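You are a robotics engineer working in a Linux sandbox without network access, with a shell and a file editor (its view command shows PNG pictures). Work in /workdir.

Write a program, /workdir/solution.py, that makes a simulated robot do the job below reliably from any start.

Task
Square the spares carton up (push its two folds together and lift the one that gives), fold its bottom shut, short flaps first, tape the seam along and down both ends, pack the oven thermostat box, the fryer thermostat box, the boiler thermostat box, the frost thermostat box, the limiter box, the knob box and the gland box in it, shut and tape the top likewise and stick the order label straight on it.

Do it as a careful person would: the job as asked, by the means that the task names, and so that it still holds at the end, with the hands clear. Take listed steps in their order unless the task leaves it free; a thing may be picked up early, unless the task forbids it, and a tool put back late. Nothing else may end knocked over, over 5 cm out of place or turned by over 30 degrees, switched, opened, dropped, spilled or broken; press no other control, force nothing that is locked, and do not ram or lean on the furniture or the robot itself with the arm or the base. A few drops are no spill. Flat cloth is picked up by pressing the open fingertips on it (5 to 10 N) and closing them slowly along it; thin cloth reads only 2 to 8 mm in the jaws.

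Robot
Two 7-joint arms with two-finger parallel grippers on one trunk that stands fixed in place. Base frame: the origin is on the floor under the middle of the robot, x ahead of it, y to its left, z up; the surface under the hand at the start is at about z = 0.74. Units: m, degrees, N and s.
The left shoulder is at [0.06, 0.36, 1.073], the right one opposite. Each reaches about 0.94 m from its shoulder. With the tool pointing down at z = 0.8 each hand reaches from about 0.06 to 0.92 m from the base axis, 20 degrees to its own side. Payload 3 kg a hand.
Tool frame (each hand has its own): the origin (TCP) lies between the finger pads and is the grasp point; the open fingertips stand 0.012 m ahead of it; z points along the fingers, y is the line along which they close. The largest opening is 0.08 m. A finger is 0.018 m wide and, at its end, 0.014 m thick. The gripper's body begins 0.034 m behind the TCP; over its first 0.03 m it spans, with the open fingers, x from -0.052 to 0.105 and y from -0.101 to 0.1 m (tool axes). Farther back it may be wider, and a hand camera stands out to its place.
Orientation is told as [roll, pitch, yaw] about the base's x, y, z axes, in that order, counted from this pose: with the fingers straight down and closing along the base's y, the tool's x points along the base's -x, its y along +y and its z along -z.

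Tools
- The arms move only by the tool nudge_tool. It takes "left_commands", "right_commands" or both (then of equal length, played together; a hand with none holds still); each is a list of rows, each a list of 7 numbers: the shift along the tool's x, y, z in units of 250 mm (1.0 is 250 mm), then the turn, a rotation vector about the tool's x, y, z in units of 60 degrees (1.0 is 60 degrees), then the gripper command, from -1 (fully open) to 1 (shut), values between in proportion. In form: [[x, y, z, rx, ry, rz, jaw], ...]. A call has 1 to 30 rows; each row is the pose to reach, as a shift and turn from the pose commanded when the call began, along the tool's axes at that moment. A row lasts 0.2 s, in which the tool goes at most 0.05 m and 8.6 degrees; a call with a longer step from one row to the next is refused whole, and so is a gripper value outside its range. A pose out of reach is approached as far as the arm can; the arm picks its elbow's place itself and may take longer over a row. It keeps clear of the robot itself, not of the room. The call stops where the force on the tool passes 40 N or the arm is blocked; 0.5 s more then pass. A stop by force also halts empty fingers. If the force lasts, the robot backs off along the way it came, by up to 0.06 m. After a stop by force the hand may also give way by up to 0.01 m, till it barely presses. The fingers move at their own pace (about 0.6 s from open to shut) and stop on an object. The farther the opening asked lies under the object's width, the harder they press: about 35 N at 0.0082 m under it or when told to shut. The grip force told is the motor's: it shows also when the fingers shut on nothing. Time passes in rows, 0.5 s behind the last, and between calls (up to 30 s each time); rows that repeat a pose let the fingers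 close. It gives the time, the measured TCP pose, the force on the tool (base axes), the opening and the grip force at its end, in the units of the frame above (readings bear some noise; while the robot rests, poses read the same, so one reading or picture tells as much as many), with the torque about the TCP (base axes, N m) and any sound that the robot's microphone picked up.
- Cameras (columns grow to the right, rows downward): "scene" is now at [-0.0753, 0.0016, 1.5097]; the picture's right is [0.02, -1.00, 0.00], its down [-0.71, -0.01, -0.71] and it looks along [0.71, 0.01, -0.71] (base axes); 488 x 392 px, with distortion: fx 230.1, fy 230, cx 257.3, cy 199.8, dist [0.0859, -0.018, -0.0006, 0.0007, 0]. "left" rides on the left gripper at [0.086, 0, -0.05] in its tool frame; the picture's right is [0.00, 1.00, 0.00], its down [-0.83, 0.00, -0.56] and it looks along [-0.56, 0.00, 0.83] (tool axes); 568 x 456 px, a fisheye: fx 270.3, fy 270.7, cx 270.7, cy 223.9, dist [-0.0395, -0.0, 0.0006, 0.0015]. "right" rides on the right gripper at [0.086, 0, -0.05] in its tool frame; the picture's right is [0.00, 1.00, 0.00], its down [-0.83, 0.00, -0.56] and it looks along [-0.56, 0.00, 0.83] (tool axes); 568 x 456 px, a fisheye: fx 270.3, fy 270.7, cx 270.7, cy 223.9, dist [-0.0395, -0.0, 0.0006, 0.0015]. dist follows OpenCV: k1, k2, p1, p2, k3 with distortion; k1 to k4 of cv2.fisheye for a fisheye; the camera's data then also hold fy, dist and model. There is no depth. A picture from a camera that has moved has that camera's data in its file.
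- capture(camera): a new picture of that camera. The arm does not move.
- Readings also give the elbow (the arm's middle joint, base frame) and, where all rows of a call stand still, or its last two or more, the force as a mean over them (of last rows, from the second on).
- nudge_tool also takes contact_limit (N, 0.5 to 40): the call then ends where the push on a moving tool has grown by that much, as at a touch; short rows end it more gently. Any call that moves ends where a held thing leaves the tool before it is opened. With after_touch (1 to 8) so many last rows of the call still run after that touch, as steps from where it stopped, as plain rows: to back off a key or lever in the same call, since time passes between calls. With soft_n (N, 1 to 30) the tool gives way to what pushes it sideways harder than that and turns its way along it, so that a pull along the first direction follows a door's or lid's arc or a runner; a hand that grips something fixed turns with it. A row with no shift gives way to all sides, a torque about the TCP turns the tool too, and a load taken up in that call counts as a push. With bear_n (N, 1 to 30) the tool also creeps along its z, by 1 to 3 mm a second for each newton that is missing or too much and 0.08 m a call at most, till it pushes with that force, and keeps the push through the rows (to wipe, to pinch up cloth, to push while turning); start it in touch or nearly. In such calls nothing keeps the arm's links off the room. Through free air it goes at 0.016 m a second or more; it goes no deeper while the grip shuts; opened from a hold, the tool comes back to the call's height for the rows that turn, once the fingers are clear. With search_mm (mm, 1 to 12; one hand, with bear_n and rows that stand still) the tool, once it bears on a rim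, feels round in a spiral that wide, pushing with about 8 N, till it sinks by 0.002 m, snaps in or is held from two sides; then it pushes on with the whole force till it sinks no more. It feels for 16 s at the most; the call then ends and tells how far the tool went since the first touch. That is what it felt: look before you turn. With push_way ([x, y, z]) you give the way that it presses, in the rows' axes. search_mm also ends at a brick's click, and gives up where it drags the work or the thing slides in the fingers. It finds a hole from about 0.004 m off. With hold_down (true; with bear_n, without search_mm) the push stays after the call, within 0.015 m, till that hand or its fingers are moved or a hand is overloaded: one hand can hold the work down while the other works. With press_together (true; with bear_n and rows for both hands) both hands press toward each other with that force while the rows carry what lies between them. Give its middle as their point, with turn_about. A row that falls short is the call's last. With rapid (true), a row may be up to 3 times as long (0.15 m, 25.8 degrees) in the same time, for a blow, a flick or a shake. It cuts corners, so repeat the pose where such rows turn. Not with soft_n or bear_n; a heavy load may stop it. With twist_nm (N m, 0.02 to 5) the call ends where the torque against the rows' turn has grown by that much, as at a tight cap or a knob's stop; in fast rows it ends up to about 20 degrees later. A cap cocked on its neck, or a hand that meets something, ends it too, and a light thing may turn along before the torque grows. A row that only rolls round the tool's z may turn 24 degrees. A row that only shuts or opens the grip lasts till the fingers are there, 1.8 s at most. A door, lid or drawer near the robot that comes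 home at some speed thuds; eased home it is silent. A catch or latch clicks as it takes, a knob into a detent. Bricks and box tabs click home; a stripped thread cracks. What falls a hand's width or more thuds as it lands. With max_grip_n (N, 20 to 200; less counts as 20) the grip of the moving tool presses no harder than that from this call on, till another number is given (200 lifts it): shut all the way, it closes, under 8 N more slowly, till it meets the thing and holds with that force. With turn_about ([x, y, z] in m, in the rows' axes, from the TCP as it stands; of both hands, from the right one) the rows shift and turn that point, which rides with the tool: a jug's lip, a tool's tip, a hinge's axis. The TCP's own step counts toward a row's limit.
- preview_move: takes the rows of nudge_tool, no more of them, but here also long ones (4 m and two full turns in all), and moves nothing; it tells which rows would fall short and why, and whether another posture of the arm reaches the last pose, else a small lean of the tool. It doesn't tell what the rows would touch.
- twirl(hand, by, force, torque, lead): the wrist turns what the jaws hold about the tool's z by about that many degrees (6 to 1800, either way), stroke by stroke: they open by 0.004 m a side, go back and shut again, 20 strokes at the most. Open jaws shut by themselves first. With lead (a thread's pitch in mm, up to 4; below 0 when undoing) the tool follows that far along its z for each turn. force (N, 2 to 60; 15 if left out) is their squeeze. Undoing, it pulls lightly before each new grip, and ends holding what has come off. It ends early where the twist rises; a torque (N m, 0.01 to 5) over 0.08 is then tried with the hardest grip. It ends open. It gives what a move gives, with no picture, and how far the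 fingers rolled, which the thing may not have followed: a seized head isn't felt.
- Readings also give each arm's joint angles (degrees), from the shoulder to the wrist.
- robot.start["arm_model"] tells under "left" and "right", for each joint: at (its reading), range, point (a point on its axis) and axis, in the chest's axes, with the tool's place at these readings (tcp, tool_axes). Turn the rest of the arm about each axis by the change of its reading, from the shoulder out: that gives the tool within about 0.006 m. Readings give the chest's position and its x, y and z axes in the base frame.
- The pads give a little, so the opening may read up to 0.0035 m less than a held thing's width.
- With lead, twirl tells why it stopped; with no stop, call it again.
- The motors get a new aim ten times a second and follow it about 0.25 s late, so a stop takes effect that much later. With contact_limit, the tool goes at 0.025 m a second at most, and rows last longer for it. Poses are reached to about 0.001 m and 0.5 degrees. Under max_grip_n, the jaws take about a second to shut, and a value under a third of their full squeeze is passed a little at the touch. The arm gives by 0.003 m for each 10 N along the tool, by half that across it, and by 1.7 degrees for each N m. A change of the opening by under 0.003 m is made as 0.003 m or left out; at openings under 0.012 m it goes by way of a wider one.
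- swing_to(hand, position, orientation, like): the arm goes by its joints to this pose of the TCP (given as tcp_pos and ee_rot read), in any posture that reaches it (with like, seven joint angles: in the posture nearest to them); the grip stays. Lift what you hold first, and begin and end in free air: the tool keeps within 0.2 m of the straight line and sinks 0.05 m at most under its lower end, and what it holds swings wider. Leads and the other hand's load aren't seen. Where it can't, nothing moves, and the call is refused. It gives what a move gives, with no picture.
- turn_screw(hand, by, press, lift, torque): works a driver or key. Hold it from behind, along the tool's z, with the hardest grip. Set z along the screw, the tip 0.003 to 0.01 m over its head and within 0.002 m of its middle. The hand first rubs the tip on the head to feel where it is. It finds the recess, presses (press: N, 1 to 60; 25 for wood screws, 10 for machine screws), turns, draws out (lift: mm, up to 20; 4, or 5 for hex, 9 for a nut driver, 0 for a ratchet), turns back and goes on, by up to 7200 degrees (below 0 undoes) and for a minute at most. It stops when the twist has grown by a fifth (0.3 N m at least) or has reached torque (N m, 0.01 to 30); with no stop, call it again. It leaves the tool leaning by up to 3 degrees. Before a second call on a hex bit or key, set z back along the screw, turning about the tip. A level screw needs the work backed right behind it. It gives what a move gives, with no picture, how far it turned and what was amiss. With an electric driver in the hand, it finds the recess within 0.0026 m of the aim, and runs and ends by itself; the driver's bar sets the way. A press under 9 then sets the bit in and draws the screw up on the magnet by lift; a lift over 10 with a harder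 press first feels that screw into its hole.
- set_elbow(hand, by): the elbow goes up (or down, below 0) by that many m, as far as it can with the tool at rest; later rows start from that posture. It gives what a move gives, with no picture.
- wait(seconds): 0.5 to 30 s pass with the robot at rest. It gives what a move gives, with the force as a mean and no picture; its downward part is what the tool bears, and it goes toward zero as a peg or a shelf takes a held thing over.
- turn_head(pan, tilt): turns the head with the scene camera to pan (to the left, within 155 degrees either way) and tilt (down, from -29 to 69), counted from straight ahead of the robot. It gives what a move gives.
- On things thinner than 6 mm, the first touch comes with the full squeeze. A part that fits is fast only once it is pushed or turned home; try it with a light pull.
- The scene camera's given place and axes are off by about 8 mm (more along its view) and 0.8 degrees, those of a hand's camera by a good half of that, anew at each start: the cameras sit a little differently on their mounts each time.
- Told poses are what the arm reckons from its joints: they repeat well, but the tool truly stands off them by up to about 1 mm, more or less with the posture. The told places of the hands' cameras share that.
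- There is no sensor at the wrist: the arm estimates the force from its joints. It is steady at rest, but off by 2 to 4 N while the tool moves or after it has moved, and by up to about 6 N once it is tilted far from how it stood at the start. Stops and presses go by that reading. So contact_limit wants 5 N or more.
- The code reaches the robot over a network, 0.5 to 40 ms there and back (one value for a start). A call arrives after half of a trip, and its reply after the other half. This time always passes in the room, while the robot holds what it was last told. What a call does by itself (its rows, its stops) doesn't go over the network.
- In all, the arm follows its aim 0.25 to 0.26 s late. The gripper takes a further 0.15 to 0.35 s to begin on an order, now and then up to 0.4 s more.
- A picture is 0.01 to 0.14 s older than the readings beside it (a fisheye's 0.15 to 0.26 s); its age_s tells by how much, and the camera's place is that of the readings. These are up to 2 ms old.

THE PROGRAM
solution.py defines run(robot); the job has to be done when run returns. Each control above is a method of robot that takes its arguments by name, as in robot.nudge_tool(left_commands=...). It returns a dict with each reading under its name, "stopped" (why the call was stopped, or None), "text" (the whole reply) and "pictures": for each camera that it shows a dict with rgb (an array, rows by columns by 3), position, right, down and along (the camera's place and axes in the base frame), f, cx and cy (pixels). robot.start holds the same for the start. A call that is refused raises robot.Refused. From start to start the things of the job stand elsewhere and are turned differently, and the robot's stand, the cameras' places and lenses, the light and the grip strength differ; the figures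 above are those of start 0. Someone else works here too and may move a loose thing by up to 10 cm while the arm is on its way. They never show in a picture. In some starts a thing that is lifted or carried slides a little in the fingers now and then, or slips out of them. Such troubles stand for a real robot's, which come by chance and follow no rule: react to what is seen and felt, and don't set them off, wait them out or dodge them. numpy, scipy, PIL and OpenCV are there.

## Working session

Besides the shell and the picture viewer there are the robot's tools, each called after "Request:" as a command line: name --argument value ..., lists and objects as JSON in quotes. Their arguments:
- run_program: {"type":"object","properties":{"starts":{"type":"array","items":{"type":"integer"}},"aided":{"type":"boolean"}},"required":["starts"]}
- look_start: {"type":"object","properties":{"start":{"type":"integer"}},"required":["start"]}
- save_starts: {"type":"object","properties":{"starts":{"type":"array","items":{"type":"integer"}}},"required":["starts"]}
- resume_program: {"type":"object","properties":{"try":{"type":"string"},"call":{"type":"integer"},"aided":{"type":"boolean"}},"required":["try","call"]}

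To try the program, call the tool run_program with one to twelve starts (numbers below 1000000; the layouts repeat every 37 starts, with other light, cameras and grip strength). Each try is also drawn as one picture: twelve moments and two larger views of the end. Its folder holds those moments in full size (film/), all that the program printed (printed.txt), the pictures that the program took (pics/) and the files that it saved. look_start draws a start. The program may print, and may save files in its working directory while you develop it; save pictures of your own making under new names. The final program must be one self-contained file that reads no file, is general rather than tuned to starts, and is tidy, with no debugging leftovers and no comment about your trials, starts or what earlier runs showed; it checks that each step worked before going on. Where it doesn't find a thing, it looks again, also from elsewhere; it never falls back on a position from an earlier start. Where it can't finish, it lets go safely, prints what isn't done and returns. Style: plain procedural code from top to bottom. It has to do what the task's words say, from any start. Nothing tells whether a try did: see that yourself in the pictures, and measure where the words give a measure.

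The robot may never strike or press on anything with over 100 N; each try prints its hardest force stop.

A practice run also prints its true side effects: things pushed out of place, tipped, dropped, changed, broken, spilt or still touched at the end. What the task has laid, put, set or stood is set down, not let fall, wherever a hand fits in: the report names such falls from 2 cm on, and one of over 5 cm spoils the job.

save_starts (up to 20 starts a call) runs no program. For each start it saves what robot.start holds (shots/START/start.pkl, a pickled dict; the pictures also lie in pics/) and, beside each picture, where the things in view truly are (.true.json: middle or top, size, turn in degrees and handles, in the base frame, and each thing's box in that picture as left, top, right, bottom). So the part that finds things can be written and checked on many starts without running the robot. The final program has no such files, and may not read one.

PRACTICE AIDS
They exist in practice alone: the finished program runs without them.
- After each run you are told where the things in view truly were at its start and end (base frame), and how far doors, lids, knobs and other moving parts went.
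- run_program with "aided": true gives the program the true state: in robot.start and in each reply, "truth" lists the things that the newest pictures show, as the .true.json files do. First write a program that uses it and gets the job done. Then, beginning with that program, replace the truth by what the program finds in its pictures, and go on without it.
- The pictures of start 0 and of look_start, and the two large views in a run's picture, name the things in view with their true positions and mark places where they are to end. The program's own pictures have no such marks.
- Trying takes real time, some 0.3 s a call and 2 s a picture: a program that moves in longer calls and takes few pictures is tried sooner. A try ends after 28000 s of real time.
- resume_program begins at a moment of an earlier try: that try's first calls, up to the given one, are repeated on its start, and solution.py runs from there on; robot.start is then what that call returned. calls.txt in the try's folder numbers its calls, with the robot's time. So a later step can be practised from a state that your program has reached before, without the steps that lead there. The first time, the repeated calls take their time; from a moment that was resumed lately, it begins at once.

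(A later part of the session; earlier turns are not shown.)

```bash
cd /workdir/dev; cat vision.py see.py
```

```text
# ---------------------------------------------------------------- seeing

PAINTS = {'red': (-15, 12, 0.42), 'orange': (14, 28, 0.7), 'yellow': (38, 62, 0.66),  # hue from, to; least saturation
          'green': (118, 155, 0.48), 'blue': (205, 238, 0.45), 'purple': (250, 305, 0.32)}
COLOURS = {'card': (10, 48, 0.33), **PAINTS}
Prism = namedtuple('Prism', 'colour corners edges')  # corners: one end face, then the other; edges: those to use, or None for all
Fit = namedtuple('Fit', 'values share')  # share: how much of the outline was seen where it should be


def view_of(camera, picture):
    rgb = cv2.GaussianBlur(picture['rgb'].astype(np.float32) / 255, (0, 0), 0.6)
    return SimpleNamespace(camera=camera, lens=picture, rgb=rgb, hsv=cv2.cvtColor(rgb, cv2.COLOR_RGB2HSV), masks={})


def look(*cameras):
    replies = [S.robot.capture(camera=camera) for camera in cameras]
    for camera, reply in zip(cameras, replies): record(camera, reply)  #DEV
    return [view_of(camera, reply['pictures'][camera]) for camera, reply in zip(cameras, replies)]


def look_down(hand, p, yaw=0, height=1.14):
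    """The view of an upright hand from above p."""
    over(hand, p, upright(yaw), 0.08, height=height)
    grip(hand, 0.08, 1)
    return look(hand)


def placed(view, mounts=None):
    """The camera's place and axes, corrected for how it sits on its mount."""
    mount = (mounts or S.mounts).get(view.camera, np.zeros(6))
    axes = np.column_stack([view.lens[key] for key in ('right', 'down', 'along')])
    return view.lens['position'] + axes @ mount[:3], axes @ cv2.Rodrigues(mount[3:])[0]


def project(view, points, mounts=None):
    (eye, axes), lens = placed(view, mounts), view.lens
    q, k = (points - eye) @ axes, lens['dist']
    if lens['model'] == 'fisheye':
        off = np.hypot(q[..., 0], q[..., 1]) + 1e-9
        t = np.arctan2(off, q[..., 2])
        xy = q[..., :2] * (t * np.polyval([*k[3::-1], 1], t * t) / off)[..., None]
    else:
        a, b = np.moveaxis(np.clip(q[..., :2] / np.maximum(q[..., 2:], 1e-3), -1.4, 1.4), -1, 0)
        r = a * a + b * b
        s = np.polyval([k[4], k[1], k[0], 1], r)
        xy = np.stack([a * s + 2 * k[2] * a * b + k[3] * (r + 2 * a * a), b * s + 2 * k[3] * a * b + k[2] * (r + 2 * b * b)], -1)
    return xy * A(lens['f'], lens['fy']) + A(lens['cx'], lens['cy'])


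def in_sight(view, uv):
    """Which pixels lie in the picture and, for a hand's camera, within its round and clear of the palm."""
    rows, columns = view.rgb.shape[:2]
    inside = (uv > 3).all(-1) & (uv < (columns - 4, rows - 4)).all(-1)
    if view.camera == 'scene':
        return inside
    return inside & (np.linalg.norm(uv - (view.lens['cx'], view.lens['cy']), axis=-1) < 0.99 * view.lens['f']) & (uv[..., 1] < 0.82 * rows)


def sample(image, uv):
    return cv2.remap(image, uv.astype(np.float32), None, cv2.INTER_LINEAR)


def mask(view, colour):
    """How well each pixel matches a colour, from 0 to 1; white counts in doublings of brightness. A label counts with the paint round it."""
    if colour == 'white' and colour not in view.masks:
        view.masks[colour] = np.log2(view.rgb.min(2) + 0.04)
    elif colour not in view.masks:
        (low, high, pale), (hue, saturation, value) = COLOURS[colour], np.moveaxis(view.hsv, -1, 0)
        glare = np.clip(4 * value - 3, 0, 1)  # overexposed paint looks paler and yellower
        high, pale = high + 5 * glare, pale * (1 - 0.26 * glare)
        margins = [((high - low) / 2 - np.abs(near(hue - (low + high) / 2, 0))) / 6, (saturation - pale) / 0.1, (value - 0.06) / 0.03]
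        match = view.masks[colour] = np.clip(0.5 + np.min(margins, axis=0), 0, 1).astype(np.float32)
        if colour in PAINTS:
            blobs = cv2.morphologyEx(np.uint8(match > 0.5), cv2.MORPH_CLOSE, np.ones((3, 3)))
            for contour in cv2.findContours(blobs, cv2.RETR_EXTERNAL, cv2.CHAIN_APPROX_SIMPLE)[0]:
                cv2.fillPoly(match, [cv2.convexHull(contour)], 1)
    return view.masks[colour]


def block(centre, yaw, size, z=TABLE):
    """The corners of a block that stands at height z."""
    foot = at(centre, z) + (A((1, -1, 0), (1, 1, 0), (-1, 1, 0), (-1, -1, 0)) * size / 2) @ rot(Z, yaw).T
    return np.vstack([foot, foot + size[2] * Z])


def outline(view, corners):
    """The edges of a prism that bound it in the picture, as pairs of corner numbers."""
    count, eye, middle = len(corners) // 2, placed(view)[0], corners.mean(0)
    ring, axis = np.arange(count), corners[count] - corners[0]
    normals = np.cross(corners[(ring + 1) % count] - corners[ring], axis)
    normals *= np.sign(((corners[ring] - middle) * normals).sum(1))[:, None]
    front = ((eye - corners[ring]) * normals).sum(1) > 0
    ends = (eye - corners[0]) @ axis < 0, (eye - corners[count]) @ axis > 0
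    return ([(i + end * count, (i + 1) % count + end * count) for end in (0, 1) for i in ring if front[i] != ends[end]]
            + [(i, i + count) for i in ring if front[i] != front[i - 1]])


def edge_marks(view, prism, radius):
    """Points of a prism's outline (as weights of its corners), the outward normals, and where along them the picture has that edge."""
    uv, weights = project(view, prism.corners), []
    for i, j in outline(view, prism.corners):
        if prism.edges is None or (i, j) in prism.edges:
            count = int(np.clip(np.linalg.norm(uv[i] - uv[j]) / 4, 1, 30))
            for t in 0.05 + 0.9 * (np.arange(count) + 0.5) / count:
                weights.append([(1 - s) * np.eye(len(uv))[i] + s * np.eye(len(uv))[j] for s in (t, t + 0.01)])
    weights = np.reshape(weights, (-1, 2, len(uv)))
    weights = weights[in_sight(view, project(view, weights[:, 0] @ prism.corners))]
    if not len(weights):
        return weights[:, 0], np.zeros((0, 2)), np.zeros(0), 0
    here, ahead = np.moveaxis(project(view, weights @ prism.corners), 1, 0)
    normals = (ahead - here)[:, ::-1] * (1, -1)
    inward = project(view, 0.99 * weights[:, 0] @ prism.corners + 0.01 * prism.corners.mean(0)) - here
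    normals *= (-np.sign((normals * inward).sum(1)) / (np.linalg.norm(normals, axis=1) + 1e-9))[:, None]
    offsets = np.arange(-radius - 3, radius + 3.1, 0.5)
    line = here[:, None] + offsets[:, None] * normals[:, None]
    drop = correlate1d(sample(mask(view, prism.colour), line), [1, 1, 1, 1, 1, 0, 0, 0, -1, -1, -1, -1, -1], axis=1) / 5
    best = np.argmax(np.where(np.abs(offsets) <= radius, drop - 0.15 * np.abs(offsets) / radius, -1), axis=1)
    steep = np.square(np.gradient(sample(view.rgb, line), axis=1)).sum(2) ** 2 * (np.abs(offsets - offsets[best][:, None]) <= 2) + 1e-20
    spots = (here * normals).sum(1) + steep @ offsets / steep.sum(1)
    found = drop[np.arange(len(best)), best] > 0.35
    return weights[found, 0], normals[found], spots[found], len(found)


def fit(views, model, start, spread, reach=0.02, mounts=lambda values: {}):
    """Adjust a model's values, from start and by about spread, until its outline lies on edges found within reach of it."""
    values = np.array(start, float)
    scales = [view.lens['f'] / np.linalg.norm(model(values)[0].corners.mean(0) - view.lens['position']) for view in views]

    def misses(values):
        prisms = model(values)
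        return np.concatenate([((project(view, weights @ prisms[k].corners, mounts(values)) * normals).sum(1) - spots) / radius
                               for view, k, radius, weights, normals, spots, _ in marks])

    for within in (reach, reach / 2, reach / 4, 0.002):
        S.mounts.update(mounts(values))
        radii = [max(3, round(within * scale)) for scale in scales]
        marks = [(view, k, radius, *edge_marks(view, prism, radius)) for view, radius in zip(views, radii) for k, prism in enumerate(model(values))]
        for strict in (1.5, 3, 4):
            miss = misses(values)
            slopes = np.column_stack([misses(values + 1e-3 * step) - miss for step in np.diag(spread)]) / 1e-3
            trust = 9 / (1 + (strict * miss) ** 2)
            values = values - spread * np.linalg.solve(slopes.T * trust @ slopes + np.eye(len(values)), slopes.T @ (trust * miss) + (values - start) / spread)
    S.mounts.update(mounts(values))
    return Fit(values, (np.abs(misses(values)) < 0.5).sum() / max(12, sum(mark[-1] for mark in marks)))


def best_fit(views, model, starts, spread, reach=0.02, enough=1):
    """The best of the fits from several starts, or the first that is good enough."""
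    best = Fit(None, -1)
    for start in starts:
        best = max(best, fit(views, model, start, spread, reach), key=lambda found: found.share)
        if best.share > enough:
            break
    return best


def patches(views, colour, z, size, area, count=3):
    """The middles of the patches of about this size that stand out most in a colour, at height z in an area (x from, to, y from, to)."""
    x, y = np.meshgrid(np.arange(*area[:2], 0.004), np.arange(*area[2:], 0.004))
    points, match, found = np.stack([x, y, np.full_like(x, z)], -1), 0, []
    for view in views:
        uv = project(view, points)
        seen = in_sight(view, uv).astype(np.float32)
        if colour == 'white':
            seen *= np.max([sample(mask(view, paint), uv) for paint in PAINTS], axis=0) < 0.5
        inner, outer = (cv2.GaussianBlur(seen * sample(mask(view, colour), uv), (0, 0), sigma) / (cv2.GaussianBlur(seen, (0, 0), sigma) + 1e-6)
                        for sigma in (size / 0.016, size / 0.006))
        match = match + (inner - outer) * cv2.GaussianBlur(seen, (0, 0), size / 0.016)
    while len(found) < count and match.max() > 0.06:
        found.append(at(points.reshape(-1, 3)[match.argmax()], 0))
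        match[np.hypot(x - found[-1][0], y - found[-1][1]) < size] = 0
    return found


# ---------------------------------------------------------------- finding the things

def flat_carton(v):
    """The outer edges of the flat carton's upper flaps; the short ones slope down to the left fold."""
    prisms = []
    for side, rim in ((1, [(1, 2), (5, 6)]), (-1, [(3, 0), (7, 4)])):
        long, short = (block(at(v, 0) + rot(Z, v[2]) @ A(along, side * (0.051 + depth / 2), 0), v[2], A(length, depth, CARD), TABLE + 0.01)
                       for along, length, depth in ((0.085, 0.233, 0.085), (-0.12, 0.163, 0.0825)))
        prisms += [Prism('card', long, rim + [(0, 1), (4, 5)]), Prism('card', short - 0.006 * np.outer([0, 0, 1, 1] * 2, Z), [(2, 3), (6, 7)])]
    return prisms


def flat_carton_in(views):
    """The middle and turn of the flat carton, or None."""
    starts = [(*p[:2], yaw) for p in patches(views, 'card', TABLE + 0.01, 0.3, (0.4, 0.92, -0.45, 0.5), 2) for yaw in range(-170, 0, 20)]
    found = best_fit(views, flat_carton, starts, A(0.05, 0.05, 20), 0.05, 0.9)
    return A(*found.values[:2], near(found.values[2], -90, 180)) if found.share > 0.6 else None


def adjust_cameras(views, flat):
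    """Work out from several views of the flat carton how the cameras sit on their mounts, and where it truly lies."""
    cameras = sorted({view.camera for view in views})
    spread = np.r_[0.02, 0.02, 3, np.ravel([A(0.003, 0.003, 0.005, 0.005, 0.005, 0.005) * (2 if camera == 'scene' else 1) for camera in cameras])]
    found = fit(views, flat_carton, np.r_[flat, np.zeros(6 * len(cameras))], spread, 0.035, lambda v: dict(zip(cameras, v[3:].reshape(-1, 6))))
    print('   cameras', round(found.share, 2), *[mm(m) for m in S.mounts.values()])  #DEV
    if found.share < 0.8:
        S.mounts.clear()
        raise Trouble('the views of the flat carton do not agree')
    return found.values[:3]


def standing_carton(v):
    """The upright edges of the walls and the edges that rest on the table, for a place, a turn and a skew."""
    def ring(long, wide, z):
        return at(v, z) + A((1, -1), (1, 1), (-1, 1), (-1, -1)) @ A((LONG + long) * way(v[2]), (WIDE + wide) * way(v[2] + 90 + v[3]))

    return [Prism('card', np.vstack([ring(0.0023, 0.0023, z) for z in (S.top - 0.1, S.top - 0.008)]), [(i, i + 4) for i in range(4)]),
            Prism('card', np.vstack([ring(0.0012, 0.003, z) for z in (TABLE + 0.002, S.top)]), [(i, (i + 1) % 4) for i in range(4)])]


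def see_carton(views, skew=3):
    """Note where the standing carton is in these views; gives its place, turn and skew as they appear, or None."""
    offsets = sorted(product(np.arange(-0.12, 0.13, 0.04), repeat=2), key=lambda offset: np.hypot(*offset))
    starts = [(*(S.centre[:2] + offset), S.yaw + turn, 0) for offset in offsets for turn in (0, 90, 25, -25, 65, -65)]
    found = best_fit(views, standing_carton, starts, A(0.03, 0.03, 15, skew), 0.03, 0.72)
    if found.share > 0.6:
        S.centre, S.yaw = at(found.values, 0), found.values[2] + found.values[3] * (skew < 5 and abs(sin(found.values[2])) > 0.7)
        chk_carton(found)  #DEV
        return found.values


def find_carton(skew=3):
    """Stand back and look at the carton from both sides."""
    for aside in (0, 0.08, -0.08):
        stand_back(aside * X)
        views = look('left', 'right')
        seen = see_carton(views, skew)
        if seen is not None:
            return views, seen
    raise Trouble('the carton is not standing where it should')


def long_flap_angle(views, seen, far):
    """How far the long flap that is away from the robot, or toward it, is folded in."""
    along, inn = way(seen[2]), way(near(seen[2] + 90 + seen[3], 180 * far, 180))

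    def flap(v):
        out, face = inn * sin(v[0]) + Z * cos(v[0]), Z * sin(v[0]) - inn * cos(v[0])
        end = at(seen, S.top - CARD) - WIDE * inn + A(0 * out, FLAP * out, FLAP * out + CARD * face, CARD * face)
        return [Prism('card', np.vstack([end - (LONG - 0.003) * along, end + (LONG - 0.003) * along]), [(0, 1), (2, 3), (4, 5), (6, 7), (1, 5), (2, 6)])]

    return best_fit(views, flap, [[angle] for angle in range(-15, 65, 6)], A(10), 0.008).values[0]


def short_flaps_down(views):
    """Whether each side view has an edge where its short flap ends when it lies level."""
    steps = []
    for view in views:
        inn = inward(view.camera, way(S.yaw))
        strip = np.linspace(-0.015, 0.015, 9)[:, None, None] * np.cross(Z, inn) + np.arange(-0.03, 0.02, 0.002)[:, None] * inn
        colours = np.log(sample(view.rgb, project(view, at(S.centre, S.top - 0.002) + (FLAP - LONG) * inn + strip)) + 0.04)
        steps.append(np.median(np.abs(colours[:, 6:] - colours[:, :-6]).max(axis=(1, 2))))
    print('   shorts', np.round(steps, 2))  #DEV
    return min(steps) > 0.4


def seam_is_taped(views):
    """Whether the seam is covered from end to end by something of a deeper colour than the flaps beside it."""
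    along = way(S.yaw)
    points = at(S.centre, S.top) + np.linspace(-0.11, 0.11, 23)[:, None] * along + A(-0.055, -0.01, 0.01, 0.055)[:, None, None] * np.cross(Z, along)
    depths = [sample(view.hsv[..., 1], project(view, points)) for view in views]
    covered = np.any([depth[1:3].min(0) > np.median(depth[::3]) + 0.08 for depth in depths], axis=0)
    print('   seam', covered.mean(), [np.round([d[1:3].min(), np.median(d[1:3]), np.median(d[::3])], 2) for d in depths])  #DEV
    return covered.mean() > 0.85


def box_model(name, size, depth=1.0):
    """A box's outline down to a share of its height, for its sides may be too dark to show its colour."""
    return lambda v: [Prism(BOXES[name][0], block(v, v[2], A(1, 1, depth) * size, TABLE + (1 - depth) * size[2]), None)]


def box_in(views, name, area):
    """The box that fits the views best within an area, lying on whichever face, and how well it does."""
    colour, a, b, c = BOXES[name]
    best, places, last = (0, None), patches(views, colour, TABLE + 0.035, 0.06, area), S.boxes.get(name)
    plain = ([(*last.centre[:2], last.yaw)] if last else []) + [(*place[:2], yaw) for place in places for yaw in range(0, 180, 30)]
    shaken = [(*(place + 0.015 * way(aside))[:2], yaw) for place in places[:2] for aside in range(0, 360, 90) for yaw in range(15, 180, 30)]
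    for starts, (size, doubt), depth in product((plain, shaken), (((a, b, c), 0), ((c, b, a), 0.15), ((c, a, b), 0.15)), (1, 0.01)):
        if best[0] < (0.93 if starts is plain else 0.8) - doubt:
            found = best_fit(views, box_model(name, size, depth), starts, A(0.02, 0.02, 40), 0.014, 0.93)
            if found.share - doubt > best[0] and not (S.top and clearance(at(found.values, 0.85)[None], [packing_carton()]) < 0.002):
                best = found.share - doubt, Block(at(found.values, 0), found.values[2], size)
    return best


def find_boxes(names, least=0.5):
    """Look down on the left part of the table, from one place after another, until these boxes have been seen well."""
    best = dict.fromkeys(names, (least, None))
    for tried, (x, y, yaw) in enumerate(((0.6, 0.32, 0), (0.72, 0.3, -60), (0.55, 0.16, 0), (0.62, 0.5, -100))):
        unsure = [name for name in names if best[name][0] < (0.82 if tried < 2 else 0.62) or not best[name][1]]
        views = look_down('left', A(x, y, 0), yaw) if unsure else []
        for name in unsure:
            best[name] = max(best[name], box_in(views, name, (0.44, 0.97, -0.2, 0.64)), key=lambda found: found[0])
            chk_box(name, *best[name], 0.005)  #DEV
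    for name, (_, box) in best.items():
        need(box, f'the {name} box is not to be seen')
        S.boxes[name] = box


def lying_gun(v):
    """The red hub and handle of the tape gun, for the place of its grip and its turn."""
    hub, handle = (at(v, 0) + rot(Z, v[2]) @ offset for offset in (A(0.0775, 0.0263, 0.794), A(-0.045, 0, 0)))
    ring = hub + 0.037 * np.array([way(angle) for angle in range(0, 360, 15)])
    return [Prism('red', np.vstack([ring - 0.003 * Z, ring]), None),
            Prism('red', block(handle, v[2], A(0.13, 0.021, 0.022), 0.76), [(1, 2), (2, 3), (3, 0), (5, 6), (6, 7), (7, 4)])]


def gun_in(views):
    """The place of the gun's grip and its turn, or None."""
    hubs = patches(views, 'red', 0.794, 0.08, (0.44, 0.97, -0.62, 0))
    starts = [(*(hub - 0.082 * way(yaw + 19))[:2], yaw) for hub in hubs for yaw in (0, 12, -12, 24, -24, 36, -36, 48, -48)]
    found = best_fit(views, lying_gun, starts, A(0.02, 0.02, 15), 0.015, 0.95)
    if found.share > 0.8:
        chk_gun(found)  #DEV
        return at(found.values, 0), found.values[2]


def slide_in_jaws(views):
    """How far the held gun has slid along its handle."""
    p, R = pose('right')

    def handle(v):
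        return [Prism('red', p + block(A(0.053 + v[0], v[1]), 0, A(0.113, 0.021, 0.025), -0.013) @ BRACE @ R.T, None)]

    found = best_fit(views, handle, [(slide, 0) for slide in (0, -0.03, -0.06)], A(0.02, 0.005), enough=0.7)
    print('   slide', mm(found.values), round(found.share, 2)); gun_truth('gun start')  #DEV
    need(found.share > 0.5, 'the tape gun does not sit well in the jaws')
    return found.values[0]


def label_in(views, z=LABEL_Z, area=(0.45, 0.9, -0.7, -0.22), raised=0.0):
    """The middle of the label and the way its long side runs, or None. Its near end may be raised."""
    def sheet(v):
        return [Prism('white', block(v, v[2], A(0.114 - raised / 8, 0.076, 0.0002), z) + raised * np.outer([0, 0, 1, 1] * 2, Z), None)]

    starts = [(*p[:2], heading) for p in patches(views, 'white', z, 0.09, area) for heading in (0, 25, -25, 50, -50, 75, -75)]
    found = best_fit(views, sheet, starts, A(0.02, 0.02, 30), 0.02, 0.95)
    if found.share > (0.55 if raised else 0.7):
        chk_label(found)  #DEV
        return at(found.values, 0), near(found.values[2], 0, 180)


def around(p, reach):
    return np.repeat(p[:2], 2) + reach * A(-1, 1, -1, 1)


def find_on_right(what, thing_in, views):
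    """Find a thing in these views, or else by looking down on the right part of the table from other places."""
    found = thing_in(views)
    for x, y, yaw in ((0.6, -0.36, 0), (0.68, -0.25, -30), (0.55, -0.5, 20)):
        found = found or thing_in(look_down('right', A(x, y, 0), yaw))
    need(found, f'the {what} is not to be seen')
    return found


def table_corner(views):
    """The table's front left corner, from the pale rim that runs round its top."""
    def rim(across, offsets, along, stretch):
        points = TABLE * Z + offsets[:, None, None] * across + stretch[:, None] * along
        votes = 0
        for view in views:
            uv = project(view, points)
            bright, seen = sample(mask(view, 'white'), uv), in_sight(view, uv)
            ridge = bright - np.maximum(np.roll(bright, 4, 0), np.roll(bright, -4, 0))
            votes = votes + (np.clip(ridge, 0, 0.5) * seen).sum(1)
        return offsets[4 + votes[4:-4].argmax()]

    return A(rim(X, np.arange(0.34, 0.6, 0.005), Y, np.arange(-0.4, 0.45, 0.01)), rim(Y, np.arange(0.42, 0.8, 0.005), X, np.arange(0.52, 0.9, 0.01)), 0)
```

```bash
cd /workdir/dev; cat job.py
```

```text
# ---------------------------------------------------------------- the carton

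def clasp(axis, most):
    """Close both hands in along the axis until they press firmly on what is between them."""
    for _ in range(int(most / 0.002)):
        if sum(lag(hand) @ inward(hand, axis) for hand in SIDE) > 0.008:
            return True
        both(lambda hand: shifted(hand, 0.002 * inward(hand, axis)), hold=1)
    return False


def carry(legs, step=0.012, turn=4):
    """Move both hands as one body; a leg is the place of their middle and their turn from now."""
    middle = (S.aim['left'][0] + S.aim['right'][0]) / 2
    both(lambda hand: [(p + T @ (S.aim[hand][0] - middle), T @ S.aim[hand][1]) for p, T in legs], step=step, turn=turn)


def half_span(opened):
    """Half the distance between the two folds of a tube that is opened by this angle."""
    return np.sqrt(LONG ** 2 + WIDE ** 2 + 2 * LONG * WIDE * cos(opened))


def square_up():
    """Push the folds together, lift the right one, open the tube to its stop and stand it bottom up."""
    yaw, spot, u = S.flat[2], S.spot, way(S.flat[2])
    middle = at(S.flat, 0) - 0.018 * np.cross(Z, u)
    corner = at(middle, TABLE + CARD + 0.0005) + (LONG - WIDE) * u

    def edge(hand, point, lean):
        return touching(point, leaning(SIDE[hand] * u, lean) @ rot(Z, 180), -0.009)

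    def lying(opened, rocked, push, leans, up=0.0):
        folds = {'left': corner + 2 * LONG * (Z * sin(rocked) - u * cos(rocked)),
                 'right': corner + 2 * WIDE * (u * cos(opened - rocked) + Z * sin(opened - rocked)) - 0.002 * Z}
        squeeze = push * unit(folds['right'] - folds['left'])
        return {hand: edge(hand, folds[hand] + SIDE[hand] * squeeze + up * Z, lean) for hand, lean in zip(SIDE, leans)}

    def hanging(opened, leans):
        height = TABLE + 0.02 + 2 * LONG * WIDE * sin(opened) / half_span(opened)
        return {hand: edge(hand, at(middle, height) - SIDE[hand] * half_span(opened) * u, lean) for hand, lean in zip(SIDE, leans)}

    def at_folds(push, up):
        return lying(2, 0, push, (9, 6.5), up).get

    def through(*stages, step=0.008):
        both(lambda hand: [stage[hand] for stage in stages], step=step, turn=4, hold=1)
        st('open')  #DEV
        return sum(lag(hand) @ inward(hand, u) for hand in SIDE)

    both(at_folds(-0.015, 0.12), jaw=0.03)
    for hand in SIDE:
        settle(hand)
    both(at_folds(-0.015, 0.07), step=0.02, hold=1)
    seen = fit(look('left', 'right'), flat_carton, S.flat, A(0.01, 0.01, 3), 0.01)
    print('   folds', round(seen.share, 2), mm(seen.values[:2] - S.flat[:2]), round(seen.values[2] - yaw, 1))  #DEV
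    need(seen.share > 0.42 and np.linalg.norm(seen.values[:2] - S.flat[:2]) < 0.012, 'the carton is not where it was')
    both(at_folds(-0.008, 0.015), step=0.02)
    both(at_folds(-0.008, 0), step=0.004, hold=1)
    strain = through(lying(2, 0, 0.004, (9, 6.5)), step=0.003)
    print('   touch', round(strain, 4))  #DEV
    need(strain > 0.0015, 'the fingertips missed the folds')
    through(lying(6.5, 0, 0.004, (9, 6.5)), lying(6.5, 0, 0.008, (9, 6.5)), lying(8, 0, 0.011, (9, 7)), step=0.002)
    strain = through(lying(13, 0, 0.009, (9, 9)), lying(20, 0, 0.007, (9, 11)), lying(32, 2, 0.004, (11, 11)), step=0.005)
    print('   strain', round(strain, 4))  #DEV
    if strain > 0.015:
        through(lying(20, 0, -0.001, (9, 11)), lying(2, 0, 0.001, (9, 6.5)))
        raise Trouble('the fold did not give')
    need(strain > 0.002, 'a fingertip slid off its fold')
    through(lying(40, 10, 0.003, (15, 11)), lying(50, 17, 0.002, (22, 15)), hanging(62, (30, 22)))
    elbows_up()
    through(hanging(76, (38, 30)), hanging(90, (45, 38)))
    elbows_up()
    through(hanging(105, (52, 46)), hanging(120, (58, 53)), hanging(135, (64, 60)))
    elbows_up()
    need(clasp(u, 0.02), 'the carton did not open between the hands')
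    st('clasp')  #DEV
    held, over = (S.aim['left'][0] + S.aim['right'][0]) / 2, at(spot, 0.98) - 0.02 * X
    carry([(at(held, 0.95), np.eye(3)), (over, rot(Z, -90 - yaw))])
    carry([(over, rot(Y, roll)) for roll in (30, 60, 90)])
    st('rolled')  #DEV
    rolled = dict(S.aim)
    squeeze = half_span(135) - ((rolled['left'][0] + rolled['left'][1] @ A(-0.009, 0, 0.012)) - (rolled['right'][0] + rolled['right'][1] @ A(-0.009, 0, 0.012)))[1] / 2

    def standing(hand, opened, seam, z, push):
        fold = LONG * way(seam) - WIDE * way(seam + opened - 180)
        R = rot(Z, (seam - 45) * (0.8 if hand == 'left' else -0.2)) @ rolled[hand][1]
        return touching(at(spot, z) + SIDE[hand] * (fold - push * unit(fold)), R, -0.009)

    both(lambda hand: [standing(hand, 135, seam, z, squeeze) for seam, z in ((45, 0.96), (56, 0.94), (68, 0.92))], step=0.01, turn=4)
    both(lambda hand: standing(hand, 135, 68, 0.897, squeeze), step=0.005)
    st('down')  #DEV
    both(lambda hand: [standing(hand, opened, seam, 0.897, 0) for opened, seam in ((125, 75), (112, 84), (100, 90), (75, 90))], step=0.008)
    st('eased', 't')  #DEV
    both(lambda hand: standing(hand, 65, 90, 0.897, -0.03), step=0.012)


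def on_flap(hinge, inn, angle, radius):
    """A point on the outer face of a flap that is folded in by angle."""
    return hinge + radius * (inn * sin(angle) + Z * cos(angle)) + CARD * (Z * sin(angle) - inn * cos(angle))


def crease_shorts():
    """Fold both short flaps in with spread fingertips, which also squares the loose tube."""
    def fingers(hand, angle, back=0.0):
        inn = inward(hand, way(S.yaw))
        hinge = at(S.centre, S.top - 0.0065) - (LONG + back) * inn
        return touching(on_flap(hinge, inn, angle, 0.03), leaning(inn, 72), -0.009)

    both(lambda hand: fingers(hand, 0, 0.06), jaw=0.06)
    both(lambda hand: [fingers(hand, angle) for angle in (0, 20, 40, 60, 80, 105)], step=0.006, hold=1)
    st('creased', 'b')  #DEV
    both(lambda hand: [fingers(hand, 70), fingers(hand, 35), fingers(hand, 35, 0.06)], step=0.012)


def crease_long(far, start):
    """One finger of each hand holds a short flap down while the other draws a long flap over it and presses it flat."""
    across = np.cross(inward('right', way(S.yaw)), Z) * (-1 if far else 1)

    def fingers(hand, deep, angle, roll, width, up=0.0, back=0.0):
        inn = inward(hand, way(S.yaw))
        R = rot(np.cross(Z, across), roll) @ leaning(inn, 72)
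        hinge = at(S.centre, S.top - 0.0065 + up) - (LONG + back) * inn + (deep - WIDE) * across
        return touching(on_flap(hinge, inn, angle, 0.028), R, -0.009, -np.sign(R[2, 1]) * (width / 2 + 0.014))

    def curl(hands, keys, counts):
        rows = np.vstack([np.linspace(a, b, count + 1)[1:] for a, b, count in zip(keys, keys[1:], counts)])
        play({hand: [fingers(hand, *row) for row in rows] for hand in hands}, dict.fromkeys(hands, rows[:, 3]))
        st('curled', 'bt'[S.top < 0.9])  #DEV

    before, held = (0.058, start, 17, 0.08, 0, 0.06), (0.069, 108, 17, 0.08, -0.005, 0)
    pinched, slid_out, flat = (0.069, 96, 64, 0.016, -0.005, 0), (0.122, 108, 25, 0.052, 0, 0), (0.122, 100, 2, 0.052, 0, 0)
    both(lambda hand: fingers(hand, *before), jaw=0.08)
    curl(SIDE, [before, (0.058, start, 17, 0.08, 0, 0), (0.069, 88, 17, 0.08, 0, 0), held, held], (7, 3 + (88 - start) // 10, 4, 1))
    curl(SIDE, [held, (0.069, 101, 56, 0.072, -0.005, 0), pinched], (9, 14))
    for hand in SIDE:
        curl([hand], [pinched, (0.073, 84, 60, 0.022, 0, 0), (0.093, 84, 44, 0.031, 0, 0), (0.122, 84, 25, 0.052, 0, 0), slid_out], (3, 3, 5, 3))
    curl(SIDE, [slid_out, flat, flat], (6, 1))
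    curl(SIDE, [flat, (0.105, 90, 2, 0.052, 0.075, 0), (0.105, 90, 2, 0.052, 0.075, 0.07)], (7, 4))


def quarter_turn():
    """Two fingertips push the walls near opposite corners until the carton has turned left by a quarter."""
    askew = near(S.yaw, 0, 90)
    deep, broad = (WIDE, LONG) if abs(sin(S.yaw)) > 0.7 else (LONG, WIDE)

    def finger(hand, share, gap=0.0, back=0.0):
        arm = rot(Z, askew + share * (90 - askew)) @ A(deep + CARD + gap, broad - 0.014 + back, 0)
        point = at(S.centre + share * (S.spot - S.centre) + SIDE[hand] * arm, S.top - 0.012)
        return touching(point, leaning(inward(hand, way(90 + askew * (1 - share))), 68), 0.009, 0.014)

    both(lambda hand: finger(hand, 0, 0.012, 0.07), jaw=0, hold=2, options={'max_grip_n': 200})
    both(lambda hand: finger(hand, 0, 0.012))
    both(lambda hand: [finger(hand, share) for share in np.linspace(0, 1, 19)], step=0.012, hold=1)
    both(lambda hand: finger(hand, 1, 0.06), step=0.02)
    S.centre, S.yaw = S.spot, S.yaw - askew + 90
    st('turned', 'bt'[S.top < 0.9])  #DEV


def hold_shut():
    """The left hand closes down on both long flaps, near the robot's end."""
    centre, top, along = S.centre, S.top, way(near(S.yaw, 0, 180))
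    R = upright(azimuth(along))

    def tent(angle):
        return at(centre - 0.095 * along, top + 0.0095 + 0.072 * cos(angle) + CARD * sin(angle)), R

    angles = np.arange(45, 97, 3)
    gaps = np.minimum(0.08, 2 * (WIDE - 0.072 * sin(np.minimum(angles + 3, 90)) + CARD * cos(np.minimum(angles + 3, 90))))
    go(left=[(at(S.aim['left'][0], max(S.aim['left'][0][2], top + 0.14)), S.aim['left'][1]), (tent(0)[0] + 0.04 * Z, R)], jaws={'left': 0.08})
    settle('left')
    go(left=tent(42), step=0.012)
    play({'left': [tent(angle) for angle in angles]}, {'left': gaps})
    st('tent', 'bt'[S.top < 0.9])  #DEV
    need(lag('left')[2] > -0.008, 'the flaps did not go down')


def palm(hand, middle, across, turned, half):
    """The pose of open fingertips against a side wall; turned by 180 degrees the camera is on top."""
    inn, dip = inward(hand, across), -12 * cos(turned)
    return middle - (half + 0.012 * cos(dip) + 0.009 * abs(sin(dip))) * inn, rot(across, turned - 180) @ leaning(inn, 90 - dip)


def take_between(z, turned):
    """Press the side walls between both hands at this height; gives the direction across them and half their distance."""
    line, wall = way(near(S.yaw, 90, 90)), (LONG if abs(sin(S.yaw)) > 0.7 else WIDE) + CARD
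    both(lambda hand: [palm(hand, at(S.centre, 1.0), line, angle, wall + 0.14) for angle in (180, (180 + turned) / 2, turned)], jaw=0.07)
    both(lambda hand: [palm(hand, at(S.centre, z + up), line, turned, wall + gap) for up, gap in ((0.1, 0.012 + turned / 4000), (0, 0.012))], step=0.02)
    both(lambda hand: palm(hand, at(S.centre, z), line, turned, wall - 0.002), step=0.004, hold=1)
    need(clasp(line, 0.012), 'the carton was not between the hands')
    return line, (S.aim['left'][0] - S.aim['right'][0]) @ line / 2 - 0.012 * cos(12) - 0.009 * sin(12) - 0.002


def release_at_spot(z, half):
    both(lambda hand: palm(hand, at(S.spot, z), Y, 180, half + 0.016), step=0.004)
    both(lambda hand: palm(hand, at(S.spot, z + 0.06), Y, 180, half + 0.06), step=0.02)
    S.centre, S.yaw = S.spot, 90 * round(S.yaw / 90)


def slide_back():
    """Slide the carton between both hands to the working spot and set it straight."""
    z = S.top - 0.034
    _, half = take_between(z, 180)
    both(lambda hand: palm(hand, at(S.spot, z), Y, 180, half + 0.002), step=0.008, turn=3, hold=1)
    release_at_spot(z, half)


def flip():
    """Lift the carton by its long walls and turn it over."""
    line, half = take_between(0.86, 0)
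    st('clasp')  #DEV
    both(lambda hand: [palm(hand, at(p, z), across, 0, half) for p, z, across in ((S.centre, 0.86, line), (S.centre, 0.96, line), (S.spot, 0.96, Y))], step=0.012)
    both(lambda hand: [palm(hand, at(S.spot, 0.96), Y, turned, half) for turned in range(5, 181, 5)], step=0.012, hold=1)
    st('over')  #DEV
    both(lambda hand: palm(hand, at(S.spot, 0.826), Y, 180, half), step=0.012)
    both(lambda hand: palm(hand, at(S.spot, 0.811), Y, 180, half), step=0.004, hold=1)
    S.top = TOP_UP
    release_at_spot(0.811, half)
    st('flipped', 't')  #DEV


def splay():
    """Bend both long top flaps outward, so that they lead the hand in."""
    def fingers(hand, out, z):
        inn = inward(hand, way(S.yaw + 90))
        return at(S.centre - out * inn, z), upright(azimuth(inn))

    both(lambda hand: [fingers(hand, 0.2, 1.0), fingers(hand, 0.064, 0.98), fingers(hand, 0.064, 0.917)], jaw=0.06)
    both(lambda hand: fingers(hand, WIDE + 0.023, 0.917), step=0.006, hold=1)
    st('splayed', 't')  #DEV
    both(lambda hand: [fingers(hand, 0.075, 0.917), fingers(hand, 0.075, 0.98), fingers(hand, 0.2, 1.0)], step=0.02)
    st('splayed', 't')  #DEV


def bring_to(seam):
    """Have the carton stand on the working spot with its seam along this azimuth; gives the last look at it."""
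    for _ in range(5):
        views, seen = find_carton()
        askew = abs(near(S.yaw - seam, 0, 180))
        if abs(near(S.yaw, 0, 90)) > (20 if askew > 45 else 6) or np.linalg.norm(S.centre - S.spot) > (0.05 if askew > 45 else 0.025):
            slide_back()
        elif askew > 45:
            quarter_turn()
        else:
            return views, seen
    raise Trouble('the carton does not stay on the working spot')
```

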